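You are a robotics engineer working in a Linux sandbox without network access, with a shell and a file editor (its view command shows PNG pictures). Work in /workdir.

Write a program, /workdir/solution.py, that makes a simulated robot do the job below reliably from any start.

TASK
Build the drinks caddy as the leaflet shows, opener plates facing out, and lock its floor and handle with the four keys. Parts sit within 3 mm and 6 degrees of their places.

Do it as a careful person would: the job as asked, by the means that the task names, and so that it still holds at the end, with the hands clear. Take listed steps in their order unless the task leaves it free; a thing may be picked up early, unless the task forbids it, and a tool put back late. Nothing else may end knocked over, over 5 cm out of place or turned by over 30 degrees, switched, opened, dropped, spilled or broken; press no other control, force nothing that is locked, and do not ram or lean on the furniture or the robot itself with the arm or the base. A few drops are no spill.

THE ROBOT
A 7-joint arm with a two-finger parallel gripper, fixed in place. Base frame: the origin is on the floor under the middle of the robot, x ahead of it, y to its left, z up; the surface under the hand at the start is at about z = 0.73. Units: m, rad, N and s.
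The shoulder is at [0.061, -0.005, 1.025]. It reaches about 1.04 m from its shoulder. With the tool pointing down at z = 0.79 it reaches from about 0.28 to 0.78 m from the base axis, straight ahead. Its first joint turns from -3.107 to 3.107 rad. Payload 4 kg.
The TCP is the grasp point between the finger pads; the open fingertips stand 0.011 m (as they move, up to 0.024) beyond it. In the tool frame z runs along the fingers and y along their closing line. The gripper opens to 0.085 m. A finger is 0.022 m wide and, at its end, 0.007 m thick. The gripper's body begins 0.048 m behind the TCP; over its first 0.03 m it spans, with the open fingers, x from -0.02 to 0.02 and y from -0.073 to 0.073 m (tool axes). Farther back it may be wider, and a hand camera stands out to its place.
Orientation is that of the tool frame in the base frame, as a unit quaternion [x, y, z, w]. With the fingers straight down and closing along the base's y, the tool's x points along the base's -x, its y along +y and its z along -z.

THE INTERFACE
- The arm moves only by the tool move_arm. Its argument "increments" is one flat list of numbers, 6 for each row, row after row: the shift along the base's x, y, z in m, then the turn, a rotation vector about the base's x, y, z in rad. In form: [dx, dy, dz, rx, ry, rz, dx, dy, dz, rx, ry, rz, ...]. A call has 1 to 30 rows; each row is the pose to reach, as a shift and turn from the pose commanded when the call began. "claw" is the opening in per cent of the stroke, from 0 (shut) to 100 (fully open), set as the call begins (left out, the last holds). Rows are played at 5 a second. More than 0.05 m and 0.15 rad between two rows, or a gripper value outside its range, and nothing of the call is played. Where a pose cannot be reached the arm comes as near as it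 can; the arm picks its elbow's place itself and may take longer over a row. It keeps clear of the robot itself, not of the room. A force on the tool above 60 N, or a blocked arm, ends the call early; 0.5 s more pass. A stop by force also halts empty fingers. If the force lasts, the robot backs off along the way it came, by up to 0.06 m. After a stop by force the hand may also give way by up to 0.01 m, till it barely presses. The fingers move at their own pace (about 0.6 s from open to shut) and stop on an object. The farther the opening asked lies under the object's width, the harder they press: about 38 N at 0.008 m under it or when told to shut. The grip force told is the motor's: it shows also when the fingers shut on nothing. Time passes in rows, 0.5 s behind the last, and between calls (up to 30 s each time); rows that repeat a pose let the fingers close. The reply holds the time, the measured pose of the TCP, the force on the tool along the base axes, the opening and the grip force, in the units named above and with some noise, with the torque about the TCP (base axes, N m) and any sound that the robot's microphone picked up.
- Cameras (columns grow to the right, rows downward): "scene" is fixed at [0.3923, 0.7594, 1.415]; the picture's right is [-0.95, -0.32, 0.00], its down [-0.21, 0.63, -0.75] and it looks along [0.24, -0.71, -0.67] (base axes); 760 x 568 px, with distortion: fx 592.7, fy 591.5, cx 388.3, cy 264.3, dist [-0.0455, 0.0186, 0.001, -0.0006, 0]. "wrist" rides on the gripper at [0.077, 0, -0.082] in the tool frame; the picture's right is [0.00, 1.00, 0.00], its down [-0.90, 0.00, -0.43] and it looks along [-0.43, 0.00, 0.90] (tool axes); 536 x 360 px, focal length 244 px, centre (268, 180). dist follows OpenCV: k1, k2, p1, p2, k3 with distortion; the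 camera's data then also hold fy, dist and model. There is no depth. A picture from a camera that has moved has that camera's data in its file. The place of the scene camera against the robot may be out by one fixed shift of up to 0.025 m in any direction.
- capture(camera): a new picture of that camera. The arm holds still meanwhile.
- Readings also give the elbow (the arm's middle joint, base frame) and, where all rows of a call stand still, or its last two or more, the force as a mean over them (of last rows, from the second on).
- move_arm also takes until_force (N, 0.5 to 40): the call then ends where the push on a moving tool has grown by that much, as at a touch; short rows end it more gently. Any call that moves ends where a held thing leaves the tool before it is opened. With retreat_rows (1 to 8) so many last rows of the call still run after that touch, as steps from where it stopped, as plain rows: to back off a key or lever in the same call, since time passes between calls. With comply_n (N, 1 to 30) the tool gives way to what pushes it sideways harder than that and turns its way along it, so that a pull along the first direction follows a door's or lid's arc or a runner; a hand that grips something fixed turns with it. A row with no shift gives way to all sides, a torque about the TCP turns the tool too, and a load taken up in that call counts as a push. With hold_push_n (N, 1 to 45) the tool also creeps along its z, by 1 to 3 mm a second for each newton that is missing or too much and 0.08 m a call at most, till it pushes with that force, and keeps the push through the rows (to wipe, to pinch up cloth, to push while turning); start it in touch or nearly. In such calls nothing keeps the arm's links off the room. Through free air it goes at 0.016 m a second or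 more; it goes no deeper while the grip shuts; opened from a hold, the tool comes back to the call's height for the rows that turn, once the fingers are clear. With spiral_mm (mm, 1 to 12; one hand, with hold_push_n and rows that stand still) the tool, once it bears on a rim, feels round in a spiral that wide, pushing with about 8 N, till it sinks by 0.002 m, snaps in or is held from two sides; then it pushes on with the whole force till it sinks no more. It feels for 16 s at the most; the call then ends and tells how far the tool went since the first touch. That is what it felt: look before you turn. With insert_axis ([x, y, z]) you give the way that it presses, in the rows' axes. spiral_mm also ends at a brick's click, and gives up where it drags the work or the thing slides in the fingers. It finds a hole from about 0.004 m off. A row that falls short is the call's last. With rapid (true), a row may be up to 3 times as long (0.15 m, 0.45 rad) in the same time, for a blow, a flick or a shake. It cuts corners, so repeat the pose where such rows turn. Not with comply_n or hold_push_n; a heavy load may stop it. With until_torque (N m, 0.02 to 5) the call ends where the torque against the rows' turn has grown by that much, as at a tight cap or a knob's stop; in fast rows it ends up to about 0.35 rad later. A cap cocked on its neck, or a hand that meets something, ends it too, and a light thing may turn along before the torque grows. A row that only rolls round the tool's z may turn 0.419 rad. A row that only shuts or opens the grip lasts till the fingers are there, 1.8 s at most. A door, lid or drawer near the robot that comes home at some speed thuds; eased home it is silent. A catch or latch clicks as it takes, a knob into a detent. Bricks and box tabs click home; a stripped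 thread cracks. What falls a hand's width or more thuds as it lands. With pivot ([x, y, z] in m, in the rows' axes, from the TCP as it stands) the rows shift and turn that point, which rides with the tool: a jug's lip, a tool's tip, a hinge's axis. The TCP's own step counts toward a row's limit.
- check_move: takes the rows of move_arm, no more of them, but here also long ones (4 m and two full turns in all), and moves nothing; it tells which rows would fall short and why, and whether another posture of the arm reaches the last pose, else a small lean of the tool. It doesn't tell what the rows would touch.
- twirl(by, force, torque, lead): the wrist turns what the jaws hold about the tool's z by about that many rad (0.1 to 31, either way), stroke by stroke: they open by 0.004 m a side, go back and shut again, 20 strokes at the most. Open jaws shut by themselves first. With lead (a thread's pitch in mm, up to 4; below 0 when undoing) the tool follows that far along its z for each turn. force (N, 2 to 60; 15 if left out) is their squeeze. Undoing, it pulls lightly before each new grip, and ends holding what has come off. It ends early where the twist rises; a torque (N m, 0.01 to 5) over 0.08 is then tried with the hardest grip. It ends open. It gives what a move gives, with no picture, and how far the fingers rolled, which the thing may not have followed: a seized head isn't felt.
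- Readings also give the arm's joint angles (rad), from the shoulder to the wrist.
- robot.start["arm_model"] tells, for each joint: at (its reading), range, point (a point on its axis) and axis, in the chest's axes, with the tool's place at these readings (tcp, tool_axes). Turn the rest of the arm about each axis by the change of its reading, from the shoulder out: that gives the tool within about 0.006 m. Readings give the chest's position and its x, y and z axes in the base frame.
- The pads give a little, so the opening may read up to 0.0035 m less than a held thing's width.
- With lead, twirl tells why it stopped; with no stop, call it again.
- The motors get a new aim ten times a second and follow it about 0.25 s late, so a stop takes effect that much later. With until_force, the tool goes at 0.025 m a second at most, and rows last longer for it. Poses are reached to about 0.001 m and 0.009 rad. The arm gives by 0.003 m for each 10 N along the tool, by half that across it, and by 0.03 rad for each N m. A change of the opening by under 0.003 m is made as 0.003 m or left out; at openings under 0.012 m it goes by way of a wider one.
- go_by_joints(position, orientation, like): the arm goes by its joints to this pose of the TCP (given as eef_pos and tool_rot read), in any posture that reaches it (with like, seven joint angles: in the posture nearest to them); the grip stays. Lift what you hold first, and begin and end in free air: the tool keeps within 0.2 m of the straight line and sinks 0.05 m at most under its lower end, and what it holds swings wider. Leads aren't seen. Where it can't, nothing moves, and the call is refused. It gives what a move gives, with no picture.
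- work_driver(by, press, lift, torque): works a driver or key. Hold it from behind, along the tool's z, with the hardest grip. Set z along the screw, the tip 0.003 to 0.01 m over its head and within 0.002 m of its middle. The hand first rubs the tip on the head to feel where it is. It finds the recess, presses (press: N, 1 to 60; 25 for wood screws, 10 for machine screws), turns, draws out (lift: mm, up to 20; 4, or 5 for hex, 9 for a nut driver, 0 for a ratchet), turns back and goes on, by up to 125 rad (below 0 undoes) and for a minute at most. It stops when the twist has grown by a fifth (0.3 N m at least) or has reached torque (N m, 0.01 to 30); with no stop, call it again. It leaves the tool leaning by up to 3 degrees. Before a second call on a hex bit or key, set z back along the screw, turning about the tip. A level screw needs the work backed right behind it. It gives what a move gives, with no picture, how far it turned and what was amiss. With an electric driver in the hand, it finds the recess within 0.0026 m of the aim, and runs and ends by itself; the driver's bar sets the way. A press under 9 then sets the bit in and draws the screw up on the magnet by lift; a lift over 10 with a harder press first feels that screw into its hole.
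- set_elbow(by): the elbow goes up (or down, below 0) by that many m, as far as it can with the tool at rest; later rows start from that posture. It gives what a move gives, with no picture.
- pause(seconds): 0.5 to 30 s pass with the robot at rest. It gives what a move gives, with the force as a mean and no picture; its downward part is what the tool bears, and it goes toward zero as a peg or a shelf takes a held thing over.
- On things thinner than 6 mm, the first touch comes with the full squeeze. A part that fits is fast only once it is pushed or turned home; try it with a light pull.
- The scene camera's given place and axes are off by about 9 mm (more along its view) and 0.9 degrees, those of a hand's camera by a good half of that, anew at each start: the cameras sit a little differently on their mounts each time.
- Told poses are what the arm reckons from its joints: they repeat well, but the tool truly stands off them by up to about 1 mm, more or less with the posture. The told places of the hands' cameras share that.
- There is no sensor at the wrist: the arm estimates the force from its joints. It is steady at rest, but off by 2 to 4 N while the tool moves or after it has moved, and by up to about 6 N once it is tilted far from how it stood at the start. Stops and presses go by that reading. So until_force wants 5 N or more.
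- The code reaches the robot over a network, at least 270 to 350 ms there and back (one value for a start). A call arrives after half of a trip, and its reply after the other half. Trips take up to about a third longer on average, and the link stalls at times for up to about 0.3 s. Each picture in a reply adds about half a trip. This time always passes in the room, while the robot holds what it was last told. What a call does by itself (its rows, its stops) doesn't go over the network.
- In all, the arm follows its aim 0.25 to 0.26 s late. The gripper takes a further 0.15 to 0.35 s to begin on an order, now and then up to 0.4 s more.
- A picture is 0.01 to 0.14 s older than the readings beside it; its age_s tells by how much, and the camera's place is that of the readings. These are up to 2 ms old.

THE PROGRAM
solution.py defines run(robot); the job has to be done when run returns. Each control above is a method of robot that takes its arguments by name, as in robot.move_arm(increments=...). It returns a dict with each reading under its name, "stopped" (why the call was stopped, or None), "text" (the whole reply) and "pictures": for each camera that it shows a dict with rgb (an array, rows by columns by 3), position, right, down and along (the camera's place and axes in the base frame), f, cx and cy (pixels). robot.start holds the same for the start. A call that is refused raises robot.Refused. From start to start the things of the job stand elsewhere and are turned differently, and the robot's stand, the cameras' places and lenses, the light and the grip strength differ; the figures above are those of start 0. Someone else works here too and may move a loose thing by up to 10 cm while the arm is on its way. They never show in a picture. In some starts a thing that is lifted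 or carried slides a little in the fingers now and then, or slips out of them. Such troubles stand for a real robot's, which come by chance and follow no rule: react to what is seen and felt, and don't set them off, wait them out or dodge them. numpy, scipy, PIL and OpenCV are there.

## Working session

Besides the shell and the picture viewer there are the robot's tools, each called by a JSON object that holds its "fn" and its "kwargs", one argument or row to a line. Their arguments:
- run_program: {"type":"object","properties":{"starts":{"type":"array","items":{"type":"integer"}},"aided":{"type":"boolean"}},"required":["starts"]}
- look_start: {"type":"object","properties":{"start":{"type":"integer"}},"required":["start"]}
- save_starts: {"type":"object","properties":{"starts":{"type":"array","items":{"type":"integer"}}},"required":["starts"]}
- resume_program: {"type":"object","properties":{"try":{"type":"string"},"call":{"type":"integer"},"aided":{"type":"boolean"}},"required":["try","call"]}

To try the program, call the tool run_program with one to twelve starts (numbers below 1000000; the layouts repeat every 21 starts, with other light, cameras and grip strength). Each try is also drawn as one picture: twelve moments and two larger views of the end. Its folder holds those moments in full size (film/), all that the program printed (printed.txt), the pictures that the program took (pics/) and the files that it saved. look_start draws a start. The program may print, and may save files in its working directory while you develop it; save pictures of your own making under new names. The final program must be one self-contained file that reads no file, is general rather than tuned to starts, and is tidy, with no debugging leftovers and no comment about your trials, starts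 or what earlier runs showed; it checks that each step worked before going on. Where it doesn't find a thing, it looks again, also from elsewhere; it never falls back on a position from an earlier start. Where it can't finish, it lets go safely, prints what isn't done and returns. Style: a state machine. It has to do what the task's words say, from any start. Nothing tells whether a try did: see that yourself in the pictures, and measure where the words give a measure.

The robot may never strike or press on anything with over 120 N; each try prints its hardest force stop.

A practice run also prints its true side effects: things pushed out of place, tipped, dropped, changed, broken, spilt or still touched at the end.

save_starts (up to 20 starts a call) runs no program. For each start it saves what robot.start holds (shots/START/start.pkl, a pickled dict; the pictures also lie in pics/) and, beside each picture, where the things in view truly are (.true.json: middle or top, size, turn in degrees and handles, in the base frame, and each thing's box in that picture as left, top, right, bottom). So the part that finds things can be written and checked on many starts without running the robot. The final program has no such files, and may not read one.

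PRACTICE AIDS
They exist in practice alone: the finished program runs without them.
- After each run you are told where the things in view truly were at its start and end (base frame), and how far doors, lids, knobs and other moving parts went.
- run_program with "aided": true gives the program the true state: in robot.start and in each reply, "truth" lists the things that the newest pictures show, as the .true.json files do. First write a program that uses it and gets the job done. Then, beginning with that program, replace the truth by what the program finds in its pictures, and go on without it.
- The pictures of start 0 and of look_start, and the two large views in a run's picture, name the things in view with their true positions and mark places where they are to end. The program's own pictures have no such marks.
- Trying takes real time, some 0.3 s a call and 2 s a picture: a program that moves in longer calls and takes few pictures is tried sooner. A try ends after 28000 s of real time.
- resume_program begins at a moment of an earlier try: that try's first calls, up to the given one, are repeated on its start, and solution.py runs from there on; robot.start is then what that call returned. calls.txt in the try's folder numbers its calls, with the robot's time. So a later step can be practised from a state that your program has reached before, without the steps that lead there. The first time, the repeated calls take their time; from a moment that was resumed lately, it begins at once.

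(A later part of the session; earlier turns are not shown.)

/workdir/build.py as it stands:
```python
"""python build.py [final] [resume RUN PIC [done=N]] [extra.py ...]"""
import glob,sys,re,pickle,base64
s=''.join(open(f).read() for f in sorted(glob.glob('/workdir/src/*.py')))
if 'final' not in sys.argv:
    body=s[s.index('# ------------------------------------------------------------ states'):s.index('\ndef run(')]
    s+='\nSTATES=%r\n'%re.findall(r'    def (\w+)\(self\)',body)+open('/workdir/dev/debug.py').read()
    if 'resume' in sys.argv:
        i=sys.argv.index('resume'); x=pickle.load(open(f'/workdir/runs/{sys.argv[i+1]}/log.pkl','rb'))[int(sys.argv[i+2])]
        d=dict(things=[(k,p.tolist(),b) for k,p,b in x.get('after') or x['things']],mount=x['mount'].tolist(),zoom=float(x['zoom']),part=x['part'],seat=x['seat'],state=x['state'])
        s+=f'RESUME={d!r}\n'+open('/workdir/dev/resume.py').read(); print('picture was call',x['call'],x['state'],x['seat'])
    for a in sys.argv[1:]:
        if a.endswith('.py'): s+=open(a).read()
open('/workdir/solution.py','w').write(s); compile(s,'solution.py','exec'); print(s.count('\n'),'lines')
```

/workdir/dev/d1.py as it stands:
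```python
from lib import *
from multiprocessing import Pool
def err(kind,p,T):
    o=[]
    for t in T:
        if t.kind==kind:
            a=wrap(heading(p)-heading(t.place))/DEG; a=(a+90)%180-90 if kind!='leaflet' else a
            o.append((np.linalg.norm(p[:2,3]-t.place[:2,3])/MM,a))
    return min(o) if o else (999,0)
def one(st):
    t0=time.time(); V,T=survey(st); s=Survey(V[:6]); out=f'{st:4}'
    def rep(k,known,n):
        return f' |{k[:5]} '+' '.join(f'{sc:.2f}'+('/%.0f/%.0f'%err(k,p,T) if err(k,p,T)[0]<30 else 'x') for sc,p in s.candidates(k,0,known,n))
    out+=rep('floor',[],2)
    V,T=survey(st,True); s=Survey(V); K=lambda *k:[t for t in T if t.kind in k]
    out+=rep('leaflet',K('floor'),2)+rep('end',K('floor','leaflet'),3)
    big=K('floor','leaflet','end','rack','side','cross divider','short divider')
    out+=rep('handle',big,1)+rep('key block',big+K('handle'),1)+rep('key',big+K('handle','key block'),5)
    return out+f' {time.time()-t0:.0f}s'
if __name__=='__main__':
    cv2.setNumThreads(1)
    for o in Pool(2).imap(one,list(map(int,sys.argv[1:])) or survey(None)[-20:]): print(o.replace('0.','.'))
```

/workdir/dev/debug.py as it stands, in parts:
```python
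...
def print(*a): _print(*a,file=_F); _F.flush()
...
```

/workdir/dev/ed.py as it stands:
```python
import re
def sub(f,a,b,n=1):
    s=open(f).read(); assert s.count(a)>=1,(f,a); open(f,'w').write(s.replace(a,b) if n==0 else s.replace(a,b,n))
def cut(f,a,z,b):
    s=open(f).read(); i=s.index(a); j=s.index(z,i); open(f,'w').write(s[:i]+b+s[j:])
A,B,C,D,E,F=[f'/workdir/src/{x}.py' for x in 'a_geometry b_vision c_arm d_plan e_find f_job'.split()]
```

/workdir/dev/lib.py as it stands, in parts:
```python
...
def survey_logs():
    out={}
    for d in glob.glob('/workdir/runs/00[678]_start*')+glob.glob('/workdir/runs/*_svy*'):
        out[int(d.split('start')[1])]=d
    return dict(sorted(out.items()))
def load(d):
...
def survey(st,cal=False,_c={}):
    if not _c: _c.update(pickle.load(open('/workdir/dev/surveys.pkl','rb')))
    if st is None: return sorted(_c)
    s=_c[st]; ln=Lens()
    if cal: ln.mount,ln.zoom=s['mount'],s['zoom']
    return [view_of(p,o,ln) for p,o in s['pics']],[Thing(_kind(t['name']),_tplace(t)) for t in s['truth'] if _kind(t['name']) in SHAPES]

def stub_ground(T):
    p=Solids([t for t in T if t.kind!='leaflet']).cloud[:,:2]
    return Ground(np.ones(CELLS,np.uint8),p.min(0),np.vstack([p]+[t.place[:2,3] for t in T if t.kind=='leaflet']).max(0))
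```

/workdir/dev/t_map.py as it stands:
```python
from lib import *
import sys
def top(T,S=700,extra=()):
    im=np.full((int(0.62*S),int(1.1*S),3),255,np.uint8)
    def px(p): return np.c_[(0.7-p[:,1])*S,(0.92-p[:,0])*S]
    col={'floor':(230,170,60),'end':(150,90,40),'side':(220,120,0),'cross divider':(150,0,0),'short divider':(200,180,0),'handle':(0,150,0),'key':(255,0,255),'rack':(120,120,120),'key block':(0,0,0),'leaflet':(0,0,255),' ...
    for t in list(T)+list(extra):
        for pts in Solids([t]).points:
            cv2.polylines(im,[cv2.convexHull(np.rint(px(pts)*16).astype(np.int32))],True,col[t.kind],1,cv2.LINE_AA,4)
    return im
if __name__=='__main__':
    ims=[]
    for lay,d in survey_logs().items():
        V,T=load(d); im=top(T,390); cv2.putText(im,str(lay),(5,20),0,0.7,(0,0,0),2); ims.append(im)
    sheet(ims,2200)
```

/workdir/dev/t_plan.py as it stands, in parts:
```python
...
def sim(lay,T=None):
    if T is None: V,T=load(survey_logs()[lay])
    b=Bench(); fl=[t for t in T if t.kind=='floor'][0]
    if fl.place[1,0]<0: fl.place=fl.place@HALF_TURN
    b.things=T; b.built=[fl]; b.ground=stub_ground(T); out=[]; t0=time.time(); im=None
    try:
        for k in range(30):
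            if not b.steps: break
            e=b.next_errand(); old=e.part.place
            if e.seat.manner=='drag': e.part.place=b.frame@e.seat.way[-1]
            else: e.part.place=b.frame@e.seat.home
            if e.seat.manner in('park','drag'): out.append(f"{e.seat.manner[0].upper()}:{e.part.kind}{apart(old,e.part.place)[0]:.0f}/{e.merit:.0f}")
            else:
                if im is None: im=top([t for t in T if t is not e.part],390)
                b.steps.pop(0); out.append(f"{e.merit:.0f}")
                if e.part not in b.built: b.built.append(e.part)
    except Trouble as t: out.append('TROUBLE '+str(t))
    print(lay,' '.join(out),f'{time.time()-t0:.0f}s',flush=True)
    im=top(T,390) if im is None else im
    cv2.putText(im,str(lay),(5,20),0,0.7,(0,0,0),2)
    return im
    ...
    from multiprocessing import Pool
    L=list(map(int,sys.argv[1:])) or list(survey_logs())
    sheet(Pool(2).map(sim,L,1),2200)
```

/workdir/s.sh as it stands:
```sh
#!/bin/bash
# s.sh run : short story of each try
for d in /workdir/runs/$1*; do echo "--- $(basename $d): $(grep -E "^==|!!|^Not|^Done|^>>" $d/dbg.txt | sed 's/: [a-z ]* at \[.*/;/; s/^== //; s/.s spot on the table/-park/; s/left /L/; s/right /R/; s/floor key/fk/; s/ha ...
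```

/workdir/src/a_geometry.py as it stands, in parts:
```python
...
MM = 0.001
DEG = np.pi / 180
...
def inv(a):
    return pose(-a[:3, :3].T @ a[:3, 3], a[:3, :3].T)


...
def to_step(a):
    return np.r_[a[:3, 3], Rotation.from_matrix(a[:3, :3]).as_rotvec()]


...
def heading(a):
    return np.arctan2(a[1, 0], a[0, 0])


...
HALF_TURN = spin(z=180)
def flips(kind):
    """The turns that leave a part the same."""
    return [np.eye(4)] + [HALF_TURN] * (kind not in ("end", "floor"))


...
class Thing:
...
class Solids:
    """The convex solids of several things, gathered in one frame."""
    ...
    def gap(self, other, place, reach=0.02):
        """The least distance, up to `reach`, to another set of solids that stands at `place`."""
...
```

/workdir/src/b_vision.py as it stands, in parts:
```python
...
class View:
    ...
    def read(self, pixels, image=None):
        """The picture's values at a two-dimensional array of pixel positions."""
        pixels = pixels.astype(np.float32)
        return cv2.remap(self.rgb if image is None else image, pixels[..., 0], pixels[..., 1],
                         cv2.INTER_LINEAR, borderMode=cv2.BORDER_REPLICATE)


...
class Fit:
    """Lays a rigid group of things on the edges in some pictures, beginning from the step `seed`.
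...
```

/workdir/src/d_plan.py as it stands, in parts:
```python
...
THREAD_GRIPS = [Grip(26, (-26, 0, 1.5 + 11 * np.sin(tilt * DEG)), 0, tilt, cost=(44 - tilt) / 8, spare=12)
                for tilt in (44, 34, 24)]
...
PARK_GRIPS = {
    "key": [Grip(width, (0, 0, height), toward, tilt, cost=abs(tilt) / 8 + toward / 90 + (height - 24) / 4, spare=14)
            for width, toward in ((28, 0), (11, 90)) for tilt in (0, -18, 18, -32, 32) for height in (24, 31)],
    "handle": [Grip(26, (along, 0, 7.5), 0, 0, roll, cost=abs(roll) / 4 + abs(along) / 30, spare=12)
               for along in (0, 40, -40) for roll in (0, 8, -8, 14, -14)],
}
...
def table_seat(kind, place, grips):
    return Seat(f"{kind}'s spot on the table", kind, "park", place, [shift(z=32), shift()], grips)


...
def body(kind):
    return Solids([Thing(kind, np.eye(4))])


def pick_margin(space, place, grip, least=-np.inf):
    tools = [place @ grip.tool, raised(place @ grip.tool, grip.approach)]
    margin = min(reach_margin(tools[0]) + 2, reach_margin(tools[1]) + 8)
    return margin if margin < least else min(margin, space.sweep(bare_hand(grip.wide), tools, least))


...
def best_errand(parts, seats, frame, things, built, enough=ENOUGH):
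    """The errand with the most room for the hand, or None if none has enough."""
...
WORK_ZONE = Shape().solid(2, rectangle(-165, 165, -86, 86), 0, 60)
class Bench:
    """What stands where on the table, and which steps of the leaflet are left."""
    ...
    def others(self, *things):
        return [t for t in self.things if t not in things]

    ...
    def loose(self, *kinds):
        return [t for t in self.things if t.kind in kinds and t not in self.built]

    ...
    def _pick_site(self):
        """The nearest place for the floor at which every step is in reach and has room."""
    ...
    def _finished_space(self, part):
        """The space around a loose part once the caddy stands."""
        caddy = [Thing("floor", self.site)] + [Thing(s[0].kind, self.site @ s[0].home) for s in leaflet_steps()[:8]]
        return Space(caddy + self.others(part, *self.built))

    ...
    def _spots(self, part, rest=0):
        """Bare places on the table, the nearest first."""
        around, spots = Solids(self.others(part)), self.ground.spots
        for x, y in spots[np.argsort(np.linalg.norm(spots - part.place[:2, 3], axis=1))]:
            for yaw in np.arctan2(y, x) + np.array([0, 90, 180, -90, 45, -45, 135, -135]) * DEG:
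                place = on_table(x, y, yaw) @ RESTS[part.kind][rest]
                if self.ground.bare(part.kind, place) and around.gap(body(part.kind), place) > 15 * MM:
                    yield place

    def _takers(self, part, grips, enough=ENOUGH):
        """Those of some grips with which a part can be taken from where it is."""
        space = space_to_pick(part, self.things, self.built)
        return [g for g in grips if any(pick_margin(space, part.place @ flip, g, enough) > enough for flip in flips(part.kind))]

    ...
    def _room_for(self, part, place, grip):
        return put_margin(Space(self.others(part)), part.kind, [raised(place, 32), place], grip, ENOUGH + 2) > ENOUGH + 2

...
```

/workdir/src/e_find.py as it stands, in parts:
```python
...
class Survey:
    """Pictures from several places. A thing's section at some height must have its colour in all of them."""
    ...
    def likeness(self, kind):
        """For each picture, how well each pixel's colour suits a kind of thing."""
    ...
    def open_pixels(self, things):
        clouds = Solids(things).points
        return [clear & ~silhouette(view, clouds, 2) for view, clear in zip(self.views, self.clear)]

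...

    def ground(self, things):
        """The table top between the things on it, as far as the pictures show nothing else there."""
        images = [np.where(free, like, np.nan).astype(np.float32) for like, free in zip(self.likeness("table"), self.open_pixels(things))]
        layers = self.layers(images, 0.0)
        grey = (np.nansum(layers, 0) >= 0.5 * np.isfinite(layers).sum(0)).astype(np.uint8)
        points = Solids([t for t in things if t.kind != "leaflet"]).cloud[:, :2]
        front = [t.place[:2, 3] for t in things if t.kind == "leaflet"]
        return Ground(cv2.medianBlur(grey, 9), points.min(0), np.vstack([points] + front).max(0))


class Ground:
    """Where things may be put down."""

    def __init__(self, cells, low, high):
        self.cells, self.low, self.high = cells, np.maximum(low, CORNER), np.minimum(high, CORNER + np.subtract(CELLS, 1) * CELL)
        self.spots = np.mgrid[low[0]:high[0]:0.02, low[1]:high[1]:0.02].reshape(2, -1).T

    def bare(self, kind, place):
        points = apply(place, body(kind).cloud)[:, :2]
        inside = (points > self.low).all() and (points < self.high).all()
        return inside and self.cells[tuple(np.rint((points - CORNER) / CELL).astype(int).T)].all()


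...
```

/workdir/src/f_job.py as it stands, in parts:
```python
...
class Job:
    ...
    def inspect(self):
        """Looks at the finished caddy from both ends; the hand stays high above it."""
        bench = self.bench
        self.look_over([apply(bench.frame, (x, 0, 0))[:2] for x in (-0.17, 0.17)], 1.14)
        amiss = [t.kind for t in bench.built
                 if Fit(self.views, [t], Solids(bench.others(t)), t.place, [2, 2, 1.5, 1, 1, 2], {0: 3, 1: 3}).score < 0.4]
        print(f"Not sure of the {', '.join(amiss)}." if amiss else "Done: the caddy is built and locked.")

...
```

View /workdir/pics/a.png

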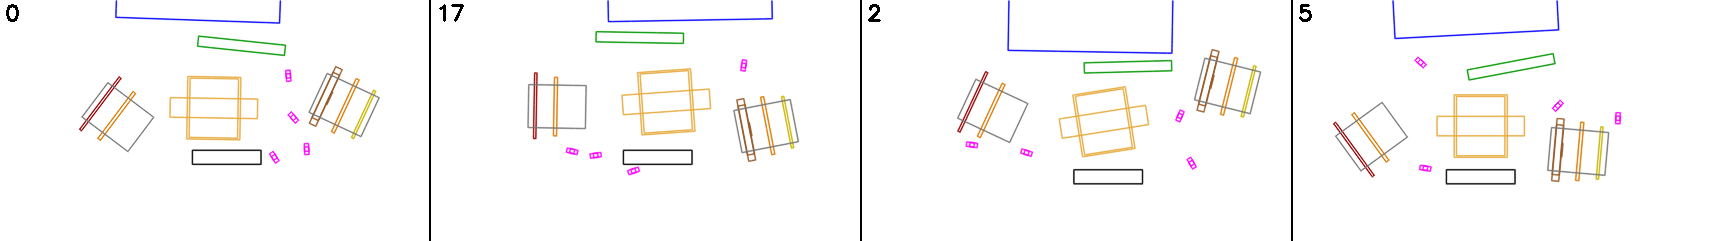

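```bash
cd /workdir/dev; OMP_NUM_THREADS=1 python - <<'E'
from lib import *
S=survey(None); print(S)
for st in S:
    V,T=survey(st); kb=[t for t in T if t.kind=='key block'][0]; p=Solids([t for t in T if t.kind!='leaflet']).cloud
    lf=[t for t in T if t.kind=='leaflet'][0]
    print(st,st%21,kb.place[:2,3].round(3),round(heading(kb.place)/DEG),(p.min(0)-kb.place[:3,3])[:2].round(3),(p.max(0)-kb.place[:3,3])[:2].round(3),(lf.place-kb.place)[:2,3].round(2))
E
OMP_NUM_THREADS=1 python d3.py 105 106 107 108 109 110 122 124
```

```text
[1, 3, 4, 14, 16, 22, 25, 35, 37, 42, 47, 58, 64, 67, 72, 76, 105, 106, 107, 108, 109, 110, 111, 112, 113, 114, 115, 116, 117, 118, 119, 121, 122, 123, 124, 126, 127]
1 1 [0.37 0.12] -90 [-0.03 -0.37] [0.33 0.38] [0.35 0.04]
3 3 [0.42 0.12] -90 [-0.03 -0.35] [0.29 0.4 ] [ 0.31 -0.03]
4 4 [0.42 0.22] -90 [-0.05 -0.37] [0.3  0.35] [0.36 0.03]
14 14 [0.42 0.17] -90 [-0.07 -0.39] [0.28 0.39] [0.35 0.03]
16 16 [0.37 0.07] -90 [-0.02 -0.37] [0.32 0.39] [ 0.33 -0.08]
22 1 [0.37 0.12] -90 [-0.03 -0.37] [0.33 0.38] [0.35 0.04]
25 4 [0.42 0.22] -90 [-0.05 -0.37] [0.3  0.35] [0.36 0.03]
35 14 [0.42 0.17] -90 [-0.07 -0.39] [0.28 0.39] [0.35 0.03]
37 16 [0.37 0.07] -90 [-0.02 -0.37] [0.32 0.39] [ 0.33 -0.08]
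42 0 [0.52 0.12] -90 [-0.02 -0.39] [0.31 0.38] [0.35 0.07]
47 5 [0.47 0.22] -90 [-0.02 -0.36] [0.31 0.38] [0.37 0.01]
58 16 [0.37 0.07] -90 [-0.02 -0.37] [0.32 0.39] [ 0.33 -0.08]
64 1 [0.37 0.12] -90 [-0.03 -0.37] [0.33 0.38] [0.35 0.04]
67 4 [0.42 0.22] -90 [-0.05 -0.37] [0.3  0.35] [0.36 0.03]
72 9 [0.42 0.12] -90 [-0.04 -0.34] [0.3  0.36] [ 0.33 -0.1 ]
76 13 [0.42 0.07] -90 [-0.05 -0.39] [0.32 0.3 ] [ 0.36 -0.01]
105 0 [0.52 0.12] -90 [-0.02 -0.39] [0.31 0.38] [0.35 0.07]
106 1 [0.37 0.12] -90 [-0.03 -0.37] [0.33 0.38] [0.35 0.04]
107 2 [0.47 0.07] -90 [-0.02 -0.39] [0.33 0.39] [0.32 0.05]
108 3 [0.42 0.12] -90 [-0.03 -0.35] [0.29 0.4 ] [ 0.31 -0.03]
109 4 [0.42 0.22] -90 [-0.05 -0.37] [0.3  0.35] [0.36 0.03]
110 5 [0.47 0.22] -90 [-0.02 -0.36] [0.31 0.38] [0.37 0.01]
111 6 [0.42 0.22] -90 [-0.04 -0.37] [0.3  0.36] [0.36 0.07]
112 7 [0.42 0.12] -90 [-0.04 -0.38] [0.32 0.38] [0.34 0.07]
113 8 [0.47 0.17] -90 [-0.03 -0.38] [0.28 0.31] [0.31 0.03]
114 9 [0.42 0.12] -90 [-0.04 -0.34] [0.3  0.36] [ 0.33 -0.1 ]
115 10 [0.52 0.12] -90 [-0.04 -0.35] [0.32 0.33] [ 0.37 -0.02]
116 11 [0.47 0.22] -90 [-0.05 -0.38] [0.31 0.37] [0.36 0.07]
117 12 [0.47 0.12] -90 [-0.04 -0.32] [0.29 0.33] [ 0.35 -0.09]
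118 13 [0.42 0.07] -90 [-0.05 -0.39] [0.32 0.3 ] [ 0.36 -0.01]
119 14 [0.42 0.17] -90 [-0.07 -0.39] [0.28 0.39] [0.35 0.03]
121 16 [0.37 0.07] -90 [-0.02 -0.37] [0.32 0.39] [ 0.33 -0.08]
122 17 [0.52 0.12] -90 [-0.04 -0.36] [0.32 0.33] [ 0.35 -0.08]
123 18 [0.37 0.27] -90 [-0.02 -0.33] [0.33 0.37] [ 0.35 -0.08]
124 19 [0.37 0.12] -90 [-0.02 -0.38] [0.31 0.32] [0.34 0.08]
126 0 [0.52 0.12] -90 [-0.02 -0.39] [0.31 0.38] [0.35 0.07]
127 1 [0.37 0.12] -90 [-0.03 -0.37] [0.33 0.38] [0.35 0.04]
 105 cal .92 .94 plates .3/.8 .5/.8 18s
 106 cal .92 .94 plates .5/.9 .5/.8 18s
 107 cal .91 .94 plates .3/.8 .5/.8 17s
 108 cal .98 .99 plates .4/.8 .3/.8 17s
 109 cal .96 .97 plates .5/.9 .3/.8 17s
 110 cal .79 .95 leaflet 7/-0 plates .4/.6 .3/.9 16s
 122 cal .90 .93 plates .4/.8 .6/.9 18s
 124 cal .95 .98 plates .7/.9 .4/.9 16s
```

View /workdir/pics/a.png

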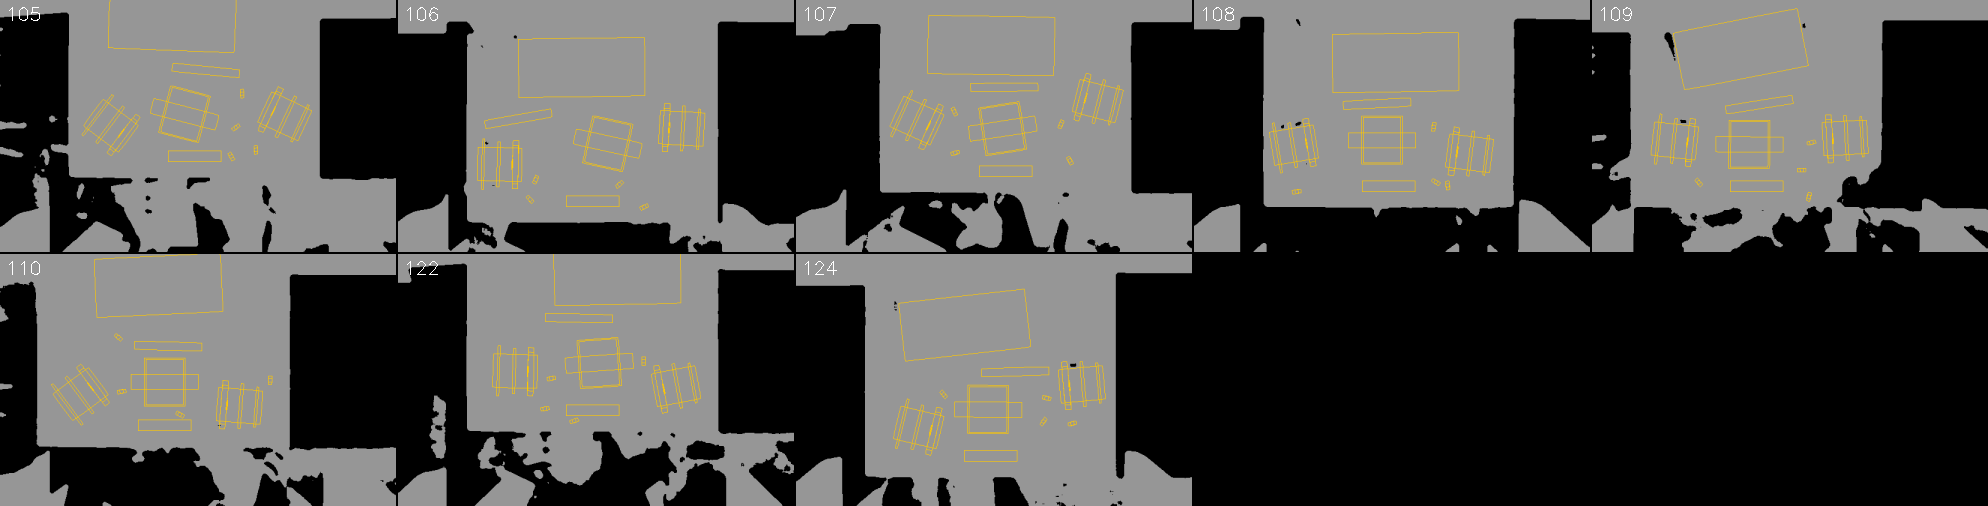

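```bash
cd /workdir/dev; cat > e8.py <<'E'
from ed import *
cut(E,'    def ground(self, things):','\n\nclass Ground','''    def ground(self, things):
        """The table top between and just around the things on it, as far as the pictures show nothing else there."""
        images = [np.where(free, like, np.nan).astype(np.float32)
                  for like, free in zip(self.likeness("table"), self.open_pixels(things))]
        layers = self.layers(images, 0.0)
        grey = (np.nansum(layers, 0) >= 0.5 * np.isfinite(layers).sum(0)).astype(np.uint8)
        points = Solids(things).cloud
        near, far = (next(t.place[0, 3] for t in things if t.kind == kind) for kind in ("key block", "leaflet"))
        return Ground(cv2.erode(cv2.medianBlur(grey, 9), np.ones((11, 11), np.uint8)),
                      (near - 0.052, points[:, 1].min() - 0.04), (far, points[:, 1].max() + 0.04))
''')
E
python e8.py; cat >> lib.py <<'E'
def layouts(_c={}):
    """layout -> (things, ground) from true places and the real ground map"""
    import os
    f='/workdir/dev/layouts.pkl'
    if not os.path.exists(f):
        out={}
        for lay in range(21):
            S=[s for s in survey(None) if s%21==lay]
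            if S: V,T=survey(S[-1],True)
            elif lay in survey_logs(): V,T=load(survey_logs()[lay])
            else: continue
            g=Survey(V[:8]).ground(T); out[lay]=([(t.kind,t.place) for t in T],g.cells,g.low,g.high); print(lay,len(T))
        pickle.dump(out,open(f,'wb'))
    return {k:([Thing(*t) for t in v[0]],Ground(*v[1:])) for k,v in pickle.load(open(f,'rb')).items()}
E
python - <<'E'
import re
s=open('/workdir/dev/t_plan.py').read()
s=s.replace("    if T is None: V,T=load(survey_logs()[lay])\n","    T0,G=layouts()[lay]; T=T or T0\n").replace("stub_ground(T)","G").replace("list(survey_logs())","list(layouts())")
open('/workdir/dev/t_plan.py','w').write(s)
E
OMP_NUM_THREADS=1 python t_plan.py
```

```text
0 16
1 16
2 16
3 16
4 16
5 16
6 16
7 16
8 16
9 16
10 16
11 16
12 16
13 16
14 16
15 16
16 16
17 16
18 16
19 16
1 9 9 6 5 9 9 8 9 8 8 8 6 8 4 8 1s
2 P:handle367/9 P:key161/3 P:key24/7 9 7 6 6 8 9 6 9 5 8 8 6 8 6 8 2s
3 P:handle249/7 P:key22/3 9 9 6 6 9 9 8 9 8 8 8 7 8 6 8 1s
4 P:key20/5 P:key22/8 9 9 6 6 8 9 2 9 8 9 9 6 9 6 9 1s
5 P:handle109/4 P:key94/4 P:key100/0 D:floor15/9 7 9 5 6 9 6 5 9 6 8 8 6 8 P:key13/5 5 8 1s
6 P:handle17/8 D:floor15/9 9 9 6 6 9 9 8 9 7 9 9 6 9 6 9 1s
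7 P:key97/6 9 9 6 6 9 9 8 9 2 8 8 6 8 6 8 1s
8 P:handle180/7 P:key19/8 P:key34/6 P:key18/7 9 9 5 6 9 9 7 9 7 8 8 6 8 6 8 1s
9 P:key84/3 D:floor15/9 9 9 6 6 9 9 6 9 8 8 8 6 8 6 8 1s
10 P:handle436/4 P:key58/5 9 7 5 6 9 9 8 9 6 8 8 6 8 6 8 1s
11 P:key46/3 P:key38/7 D:floor15/9 9 9 5 6 9 8 3 9 4 8 8 7 8 5 8 1s
12 P:handle34/8 P:key131/0 P:key70/2 D:floor15/8 9 9 6 6 9 9 8 9 6 8 8 6 8 6 8 1s
13 P:handle24/8 P:key27/7 9 9 6 6 9 9 8 9 8 8 8 6 8 6 8 1s
14 9 9 6 5 9 9 7 9 8 9 9 7 9 6 9 0s
15 P:handle169/8 P:key72/3 D:floor0/8 7 9 6 6 8 9 5 9 8 8 8 6 8 6 8 1s
16 P:handle120/6 P:key19/7 9 9 6 6 9 9 8 9 6 8 8 6 8 6 8 1s
0 P:key33/5 D:floor15/8 9 9 5 6 8 9 2 9 TROUBLE there is no way to bring the handle's first end to its place 15s
18 P:key62/9 9 9 6 6 9 9 2 9 8 9 9 6 9 P:key107/3 5 9 1s
19 P:handle22/8 P:key47/4 9 9 6 6 9 9 8 9 8 8 8 6 8 6 8 1s
17 P:key98/8 P:key128/2 D:floor15/8 9 9 6 6 P:handle363/4 8 9 7 9 6 8 8 6 8 P:key57/6 6 8 9s
```

```bash
cd /workdir/dev; OMP_NUM_THREADS=1 python - <<'E'
from lib import *
for lay in (0,17):
    T,G=layouts()[lay]
    b=Bench(); fl=[t for t in T if t.kind=='floor'][0]
    if fl.place[1,0]<0: fl.place=fl.place@HALF_TURN
    b.things=T; b.built=[fl]; b.ground=G; b.site=b._pick_site()
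    h=b.loose('handle')[0]; print(h.place[:3,3],G.low,G.high)
    grips=b._takers(h,PARK_GRIPS['handle']); print(len(grips),[(to_step(g.tool)[:3]/MM).round() for g in grips])
    space=b._finished_space(h); n=0
    for place in b._spots(h):
        n+=1
        z=Solids([Thing("zone", p, WORK_ZONE) for p in (b.site, b.frame)]).gap(body('handle'),place)/MM
        m=max(pick_margin(space, place @ flip, grip, 0) for grip in THREAD_GRIPS for flip in flips('handle'))
        if m>3 and z>4:
            e=best_errand([h],[table_seat('handle',inv(b.frame)@place,grips)],b.frame,b.things,b.built,0)
            print(place[:2,3],round(heading(place)/DEG),round(z,1),round(m,1),e and round(e.merit,1), e and b._room_for(h,place,e.grip))
    print(n)
E
```

```text
[0.8  0.08 0.73] [ 0.47 -0.31] [0.87 0.54]
12 [array([ 0., -3., 31.]), array([ 0.,  3., 31.]), array([ 0., -6., 31.]), array([ 0.,  6., 31.]), array([40., -3., 31.]), array([40.,  3., 31.]), array([40., -6., 31.]), array([40.,  6., 31.]), array([-40.,  -3.,  31.]), array([-40.,   3.,  31.]), array([-40.,  -6.,  31.]), array([-40.,   6.,  31.])]
[0.81 0.41] 72 7.7 10.3 None None
[0.81 0.41] -108 7.7 10.3 None None
114
[0.82 0.17 0.73] [ 0.47 -0.28] [0.87 0.49]
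6 [array([ 0., -6., 31.]), array([ 0.,  6., 31.]), array([40., -6., 31.]), array([40.,  6., 31.]), array([-40.,  -6.,  31.]), array([-40.,   6.,  31.])]
130
```

```bash
cd /workdir/dev; python - <<'E'
from ed import *
sub(D,"for yaw in np.arctan2(y, x) + np.array([0, 90, 180, -90, 45, -45, 135, -135]) * DEG:","for yaw in np.r_[np.arctan2(y, x) / DEG + np.array([0, 90, 180, -90, 45, -45, 135, -135]), 90, -90] * DEG:")
E
OMP_NUM_THREADS=1 python t_plan.py
```

```text
1 9 9 6 5 9 9 8 9 8 8 8 6 8 4 8 1s
0 P:handle394/6 P:key33/5 D:floor15/8 9 9 5 6 8 9 2 9 8 8 8 6 8 6 8 2s
2 P:handle367/9 P:key53/2 P:key24/7 9 7 6 6 8 9 6 9 7 8 8 6 8 6 8 2s
3 P:handle109/7 P:key22/3 9 9 6 6 9 9 8 9 7 8 8 7 8 6 8 1s
4 P:key20/5 P:key22/8 9 9 6 6 8 9 2 9 8 9 9 6 9 6 9 1s
5 P:handle26/3 P:key94/4 P:key96/6 D:floor15/9 7 9 5 6 9 6 5 9 8 8 8 6 8 P:key13/5 5 8 1s
6 P:handle17/8 D:floor15/9 9 9 6 6 9 9 8 9 7 9 9 6 9 6 9 1s
7 P:key97/6 9 9 6 6 9 9 8 9 2 8 8 6 8 6 8 1s
8 P:handle60/8 P:key19/8 P:key34/6 P:key18/7 9 9 5 6 9 9 7 9 8 8 8 6 8 6 8 1s
9 P:key84/3 D:floor15/9 9 9 6 6 9 9 6 9 8 8 8 6 8 6 8 1s
11 P:key46/3 P:key38/7 D:floor15/9 9 9 5 6 9 8 3 9 4 8 8 7 8 5 8 1s
10 P:handle348/5 P:key24/9 9 7 6 6 9 9 8 9 6 8 8 6 8 6 8 1s
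13 P:handle24/8 P:key27/7 9 9 6 6 9 9 8 9 8 8 8 6 8 6 8 1s
12 P:handle34/8 P:key131/0 P:key70/2 D:floor15/8 9 9 6 6 9 9 8 9 6 8 8 6 8 6 8 1s
14 9 9 6 5 9 9 7 9 8 9 9 7 9 6 9 0s
16 P:handle16/8 P:key19/7 9 9 6 6 9 9 8 9 8 8 8 6 8 6 8 1s
15 P:handle111/8 P:key72/3 D:floor0/8 7 9 6 6 8 9 5 9 8 8 8 6 8 6 8 1s
18 P:key62/9 9 9 6 6 9 9 2 9 8 9 9 6 9 P:key107/3 5 9 1s
19 P:handle22/8 P:key47/4 9 9 6 6 9 9 8 9 8 8 8 6 8 6 8 1s
17 P:handle381/5 P:key98/8 P:key129/-2 D:floor15/8 9 9 6 6 8 9 7 9 6 8 8 6 8 P:key57/6 6 8 2s
```

```bash
cd /workdir/dev; python - <<'E'
from ed import *
sub(F,'''        amiss = [t.kind for t in bench.built
                 if Fit(self.views, [t], Solids(bench.others(t)), t.place, [2, 2, 1.5, 1, 1, 2], {0: 3, 1: 3}).score < 0.4]
''','''        fits = [Fit(self.views, [t], Solids(bench.others(t)), t.place, [2, 2, 1.5, 1, 1, 2], {0: 3, 1: 3}) for t in bench.built]
        print("    seated", [(round(f.score, 2), f.count) for f in fits])
        amiss = [fit.things[0].kind for fit in fits if fit.count > 20 and fit.score < 0.4]
''')
E
cd ..; python build.py; cd dev; OMP_NUM_THREADS=1 python mock.py 0 2>&1 | tail -12; cd ..; ./s.sh mock0; grep seated runs/mock0/dbg.txt | tail -1
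```

```text
2189 lines
MOCK hand hits 88 -0.8
MOCK hand hits 88 -0.8
MOCK hand hits 111 -0.3
MOCK hand hits 112 -0.3
MOCK hand hits 112 -0.3
MOCK hand hits 112 -0.3
MOCK hand hits 112 -0.3
MOCK hand hits 137 -0.7
MOCK hand hits 161 -0.7
Done: the caddy is built and locked.

mock 0 391 calls 42 s
--- mock0: handle-park; key-park; floor's site; Lend; Rend; Lfk; Rfk; far side; near side; cross; short; !! retry short keeps sliding in fingers h1; handle; Lhk; Rhk; Done: caddy is built and locked. 
    seated [(np.float64(0.92), 73), (np.float64(0.92), 302), (np.float64(0.93), 294), (np.float64(0.75), 21), (np.float64(0.87), 21), (np.float64(0.96), 133), (np.float64(0.99), 151), (np.float64(0.91), 175), (0.0, 0), (np.float64(0.99), 243), (np.float64(0.75), 44), (np.float64(0.85), 44)]
```

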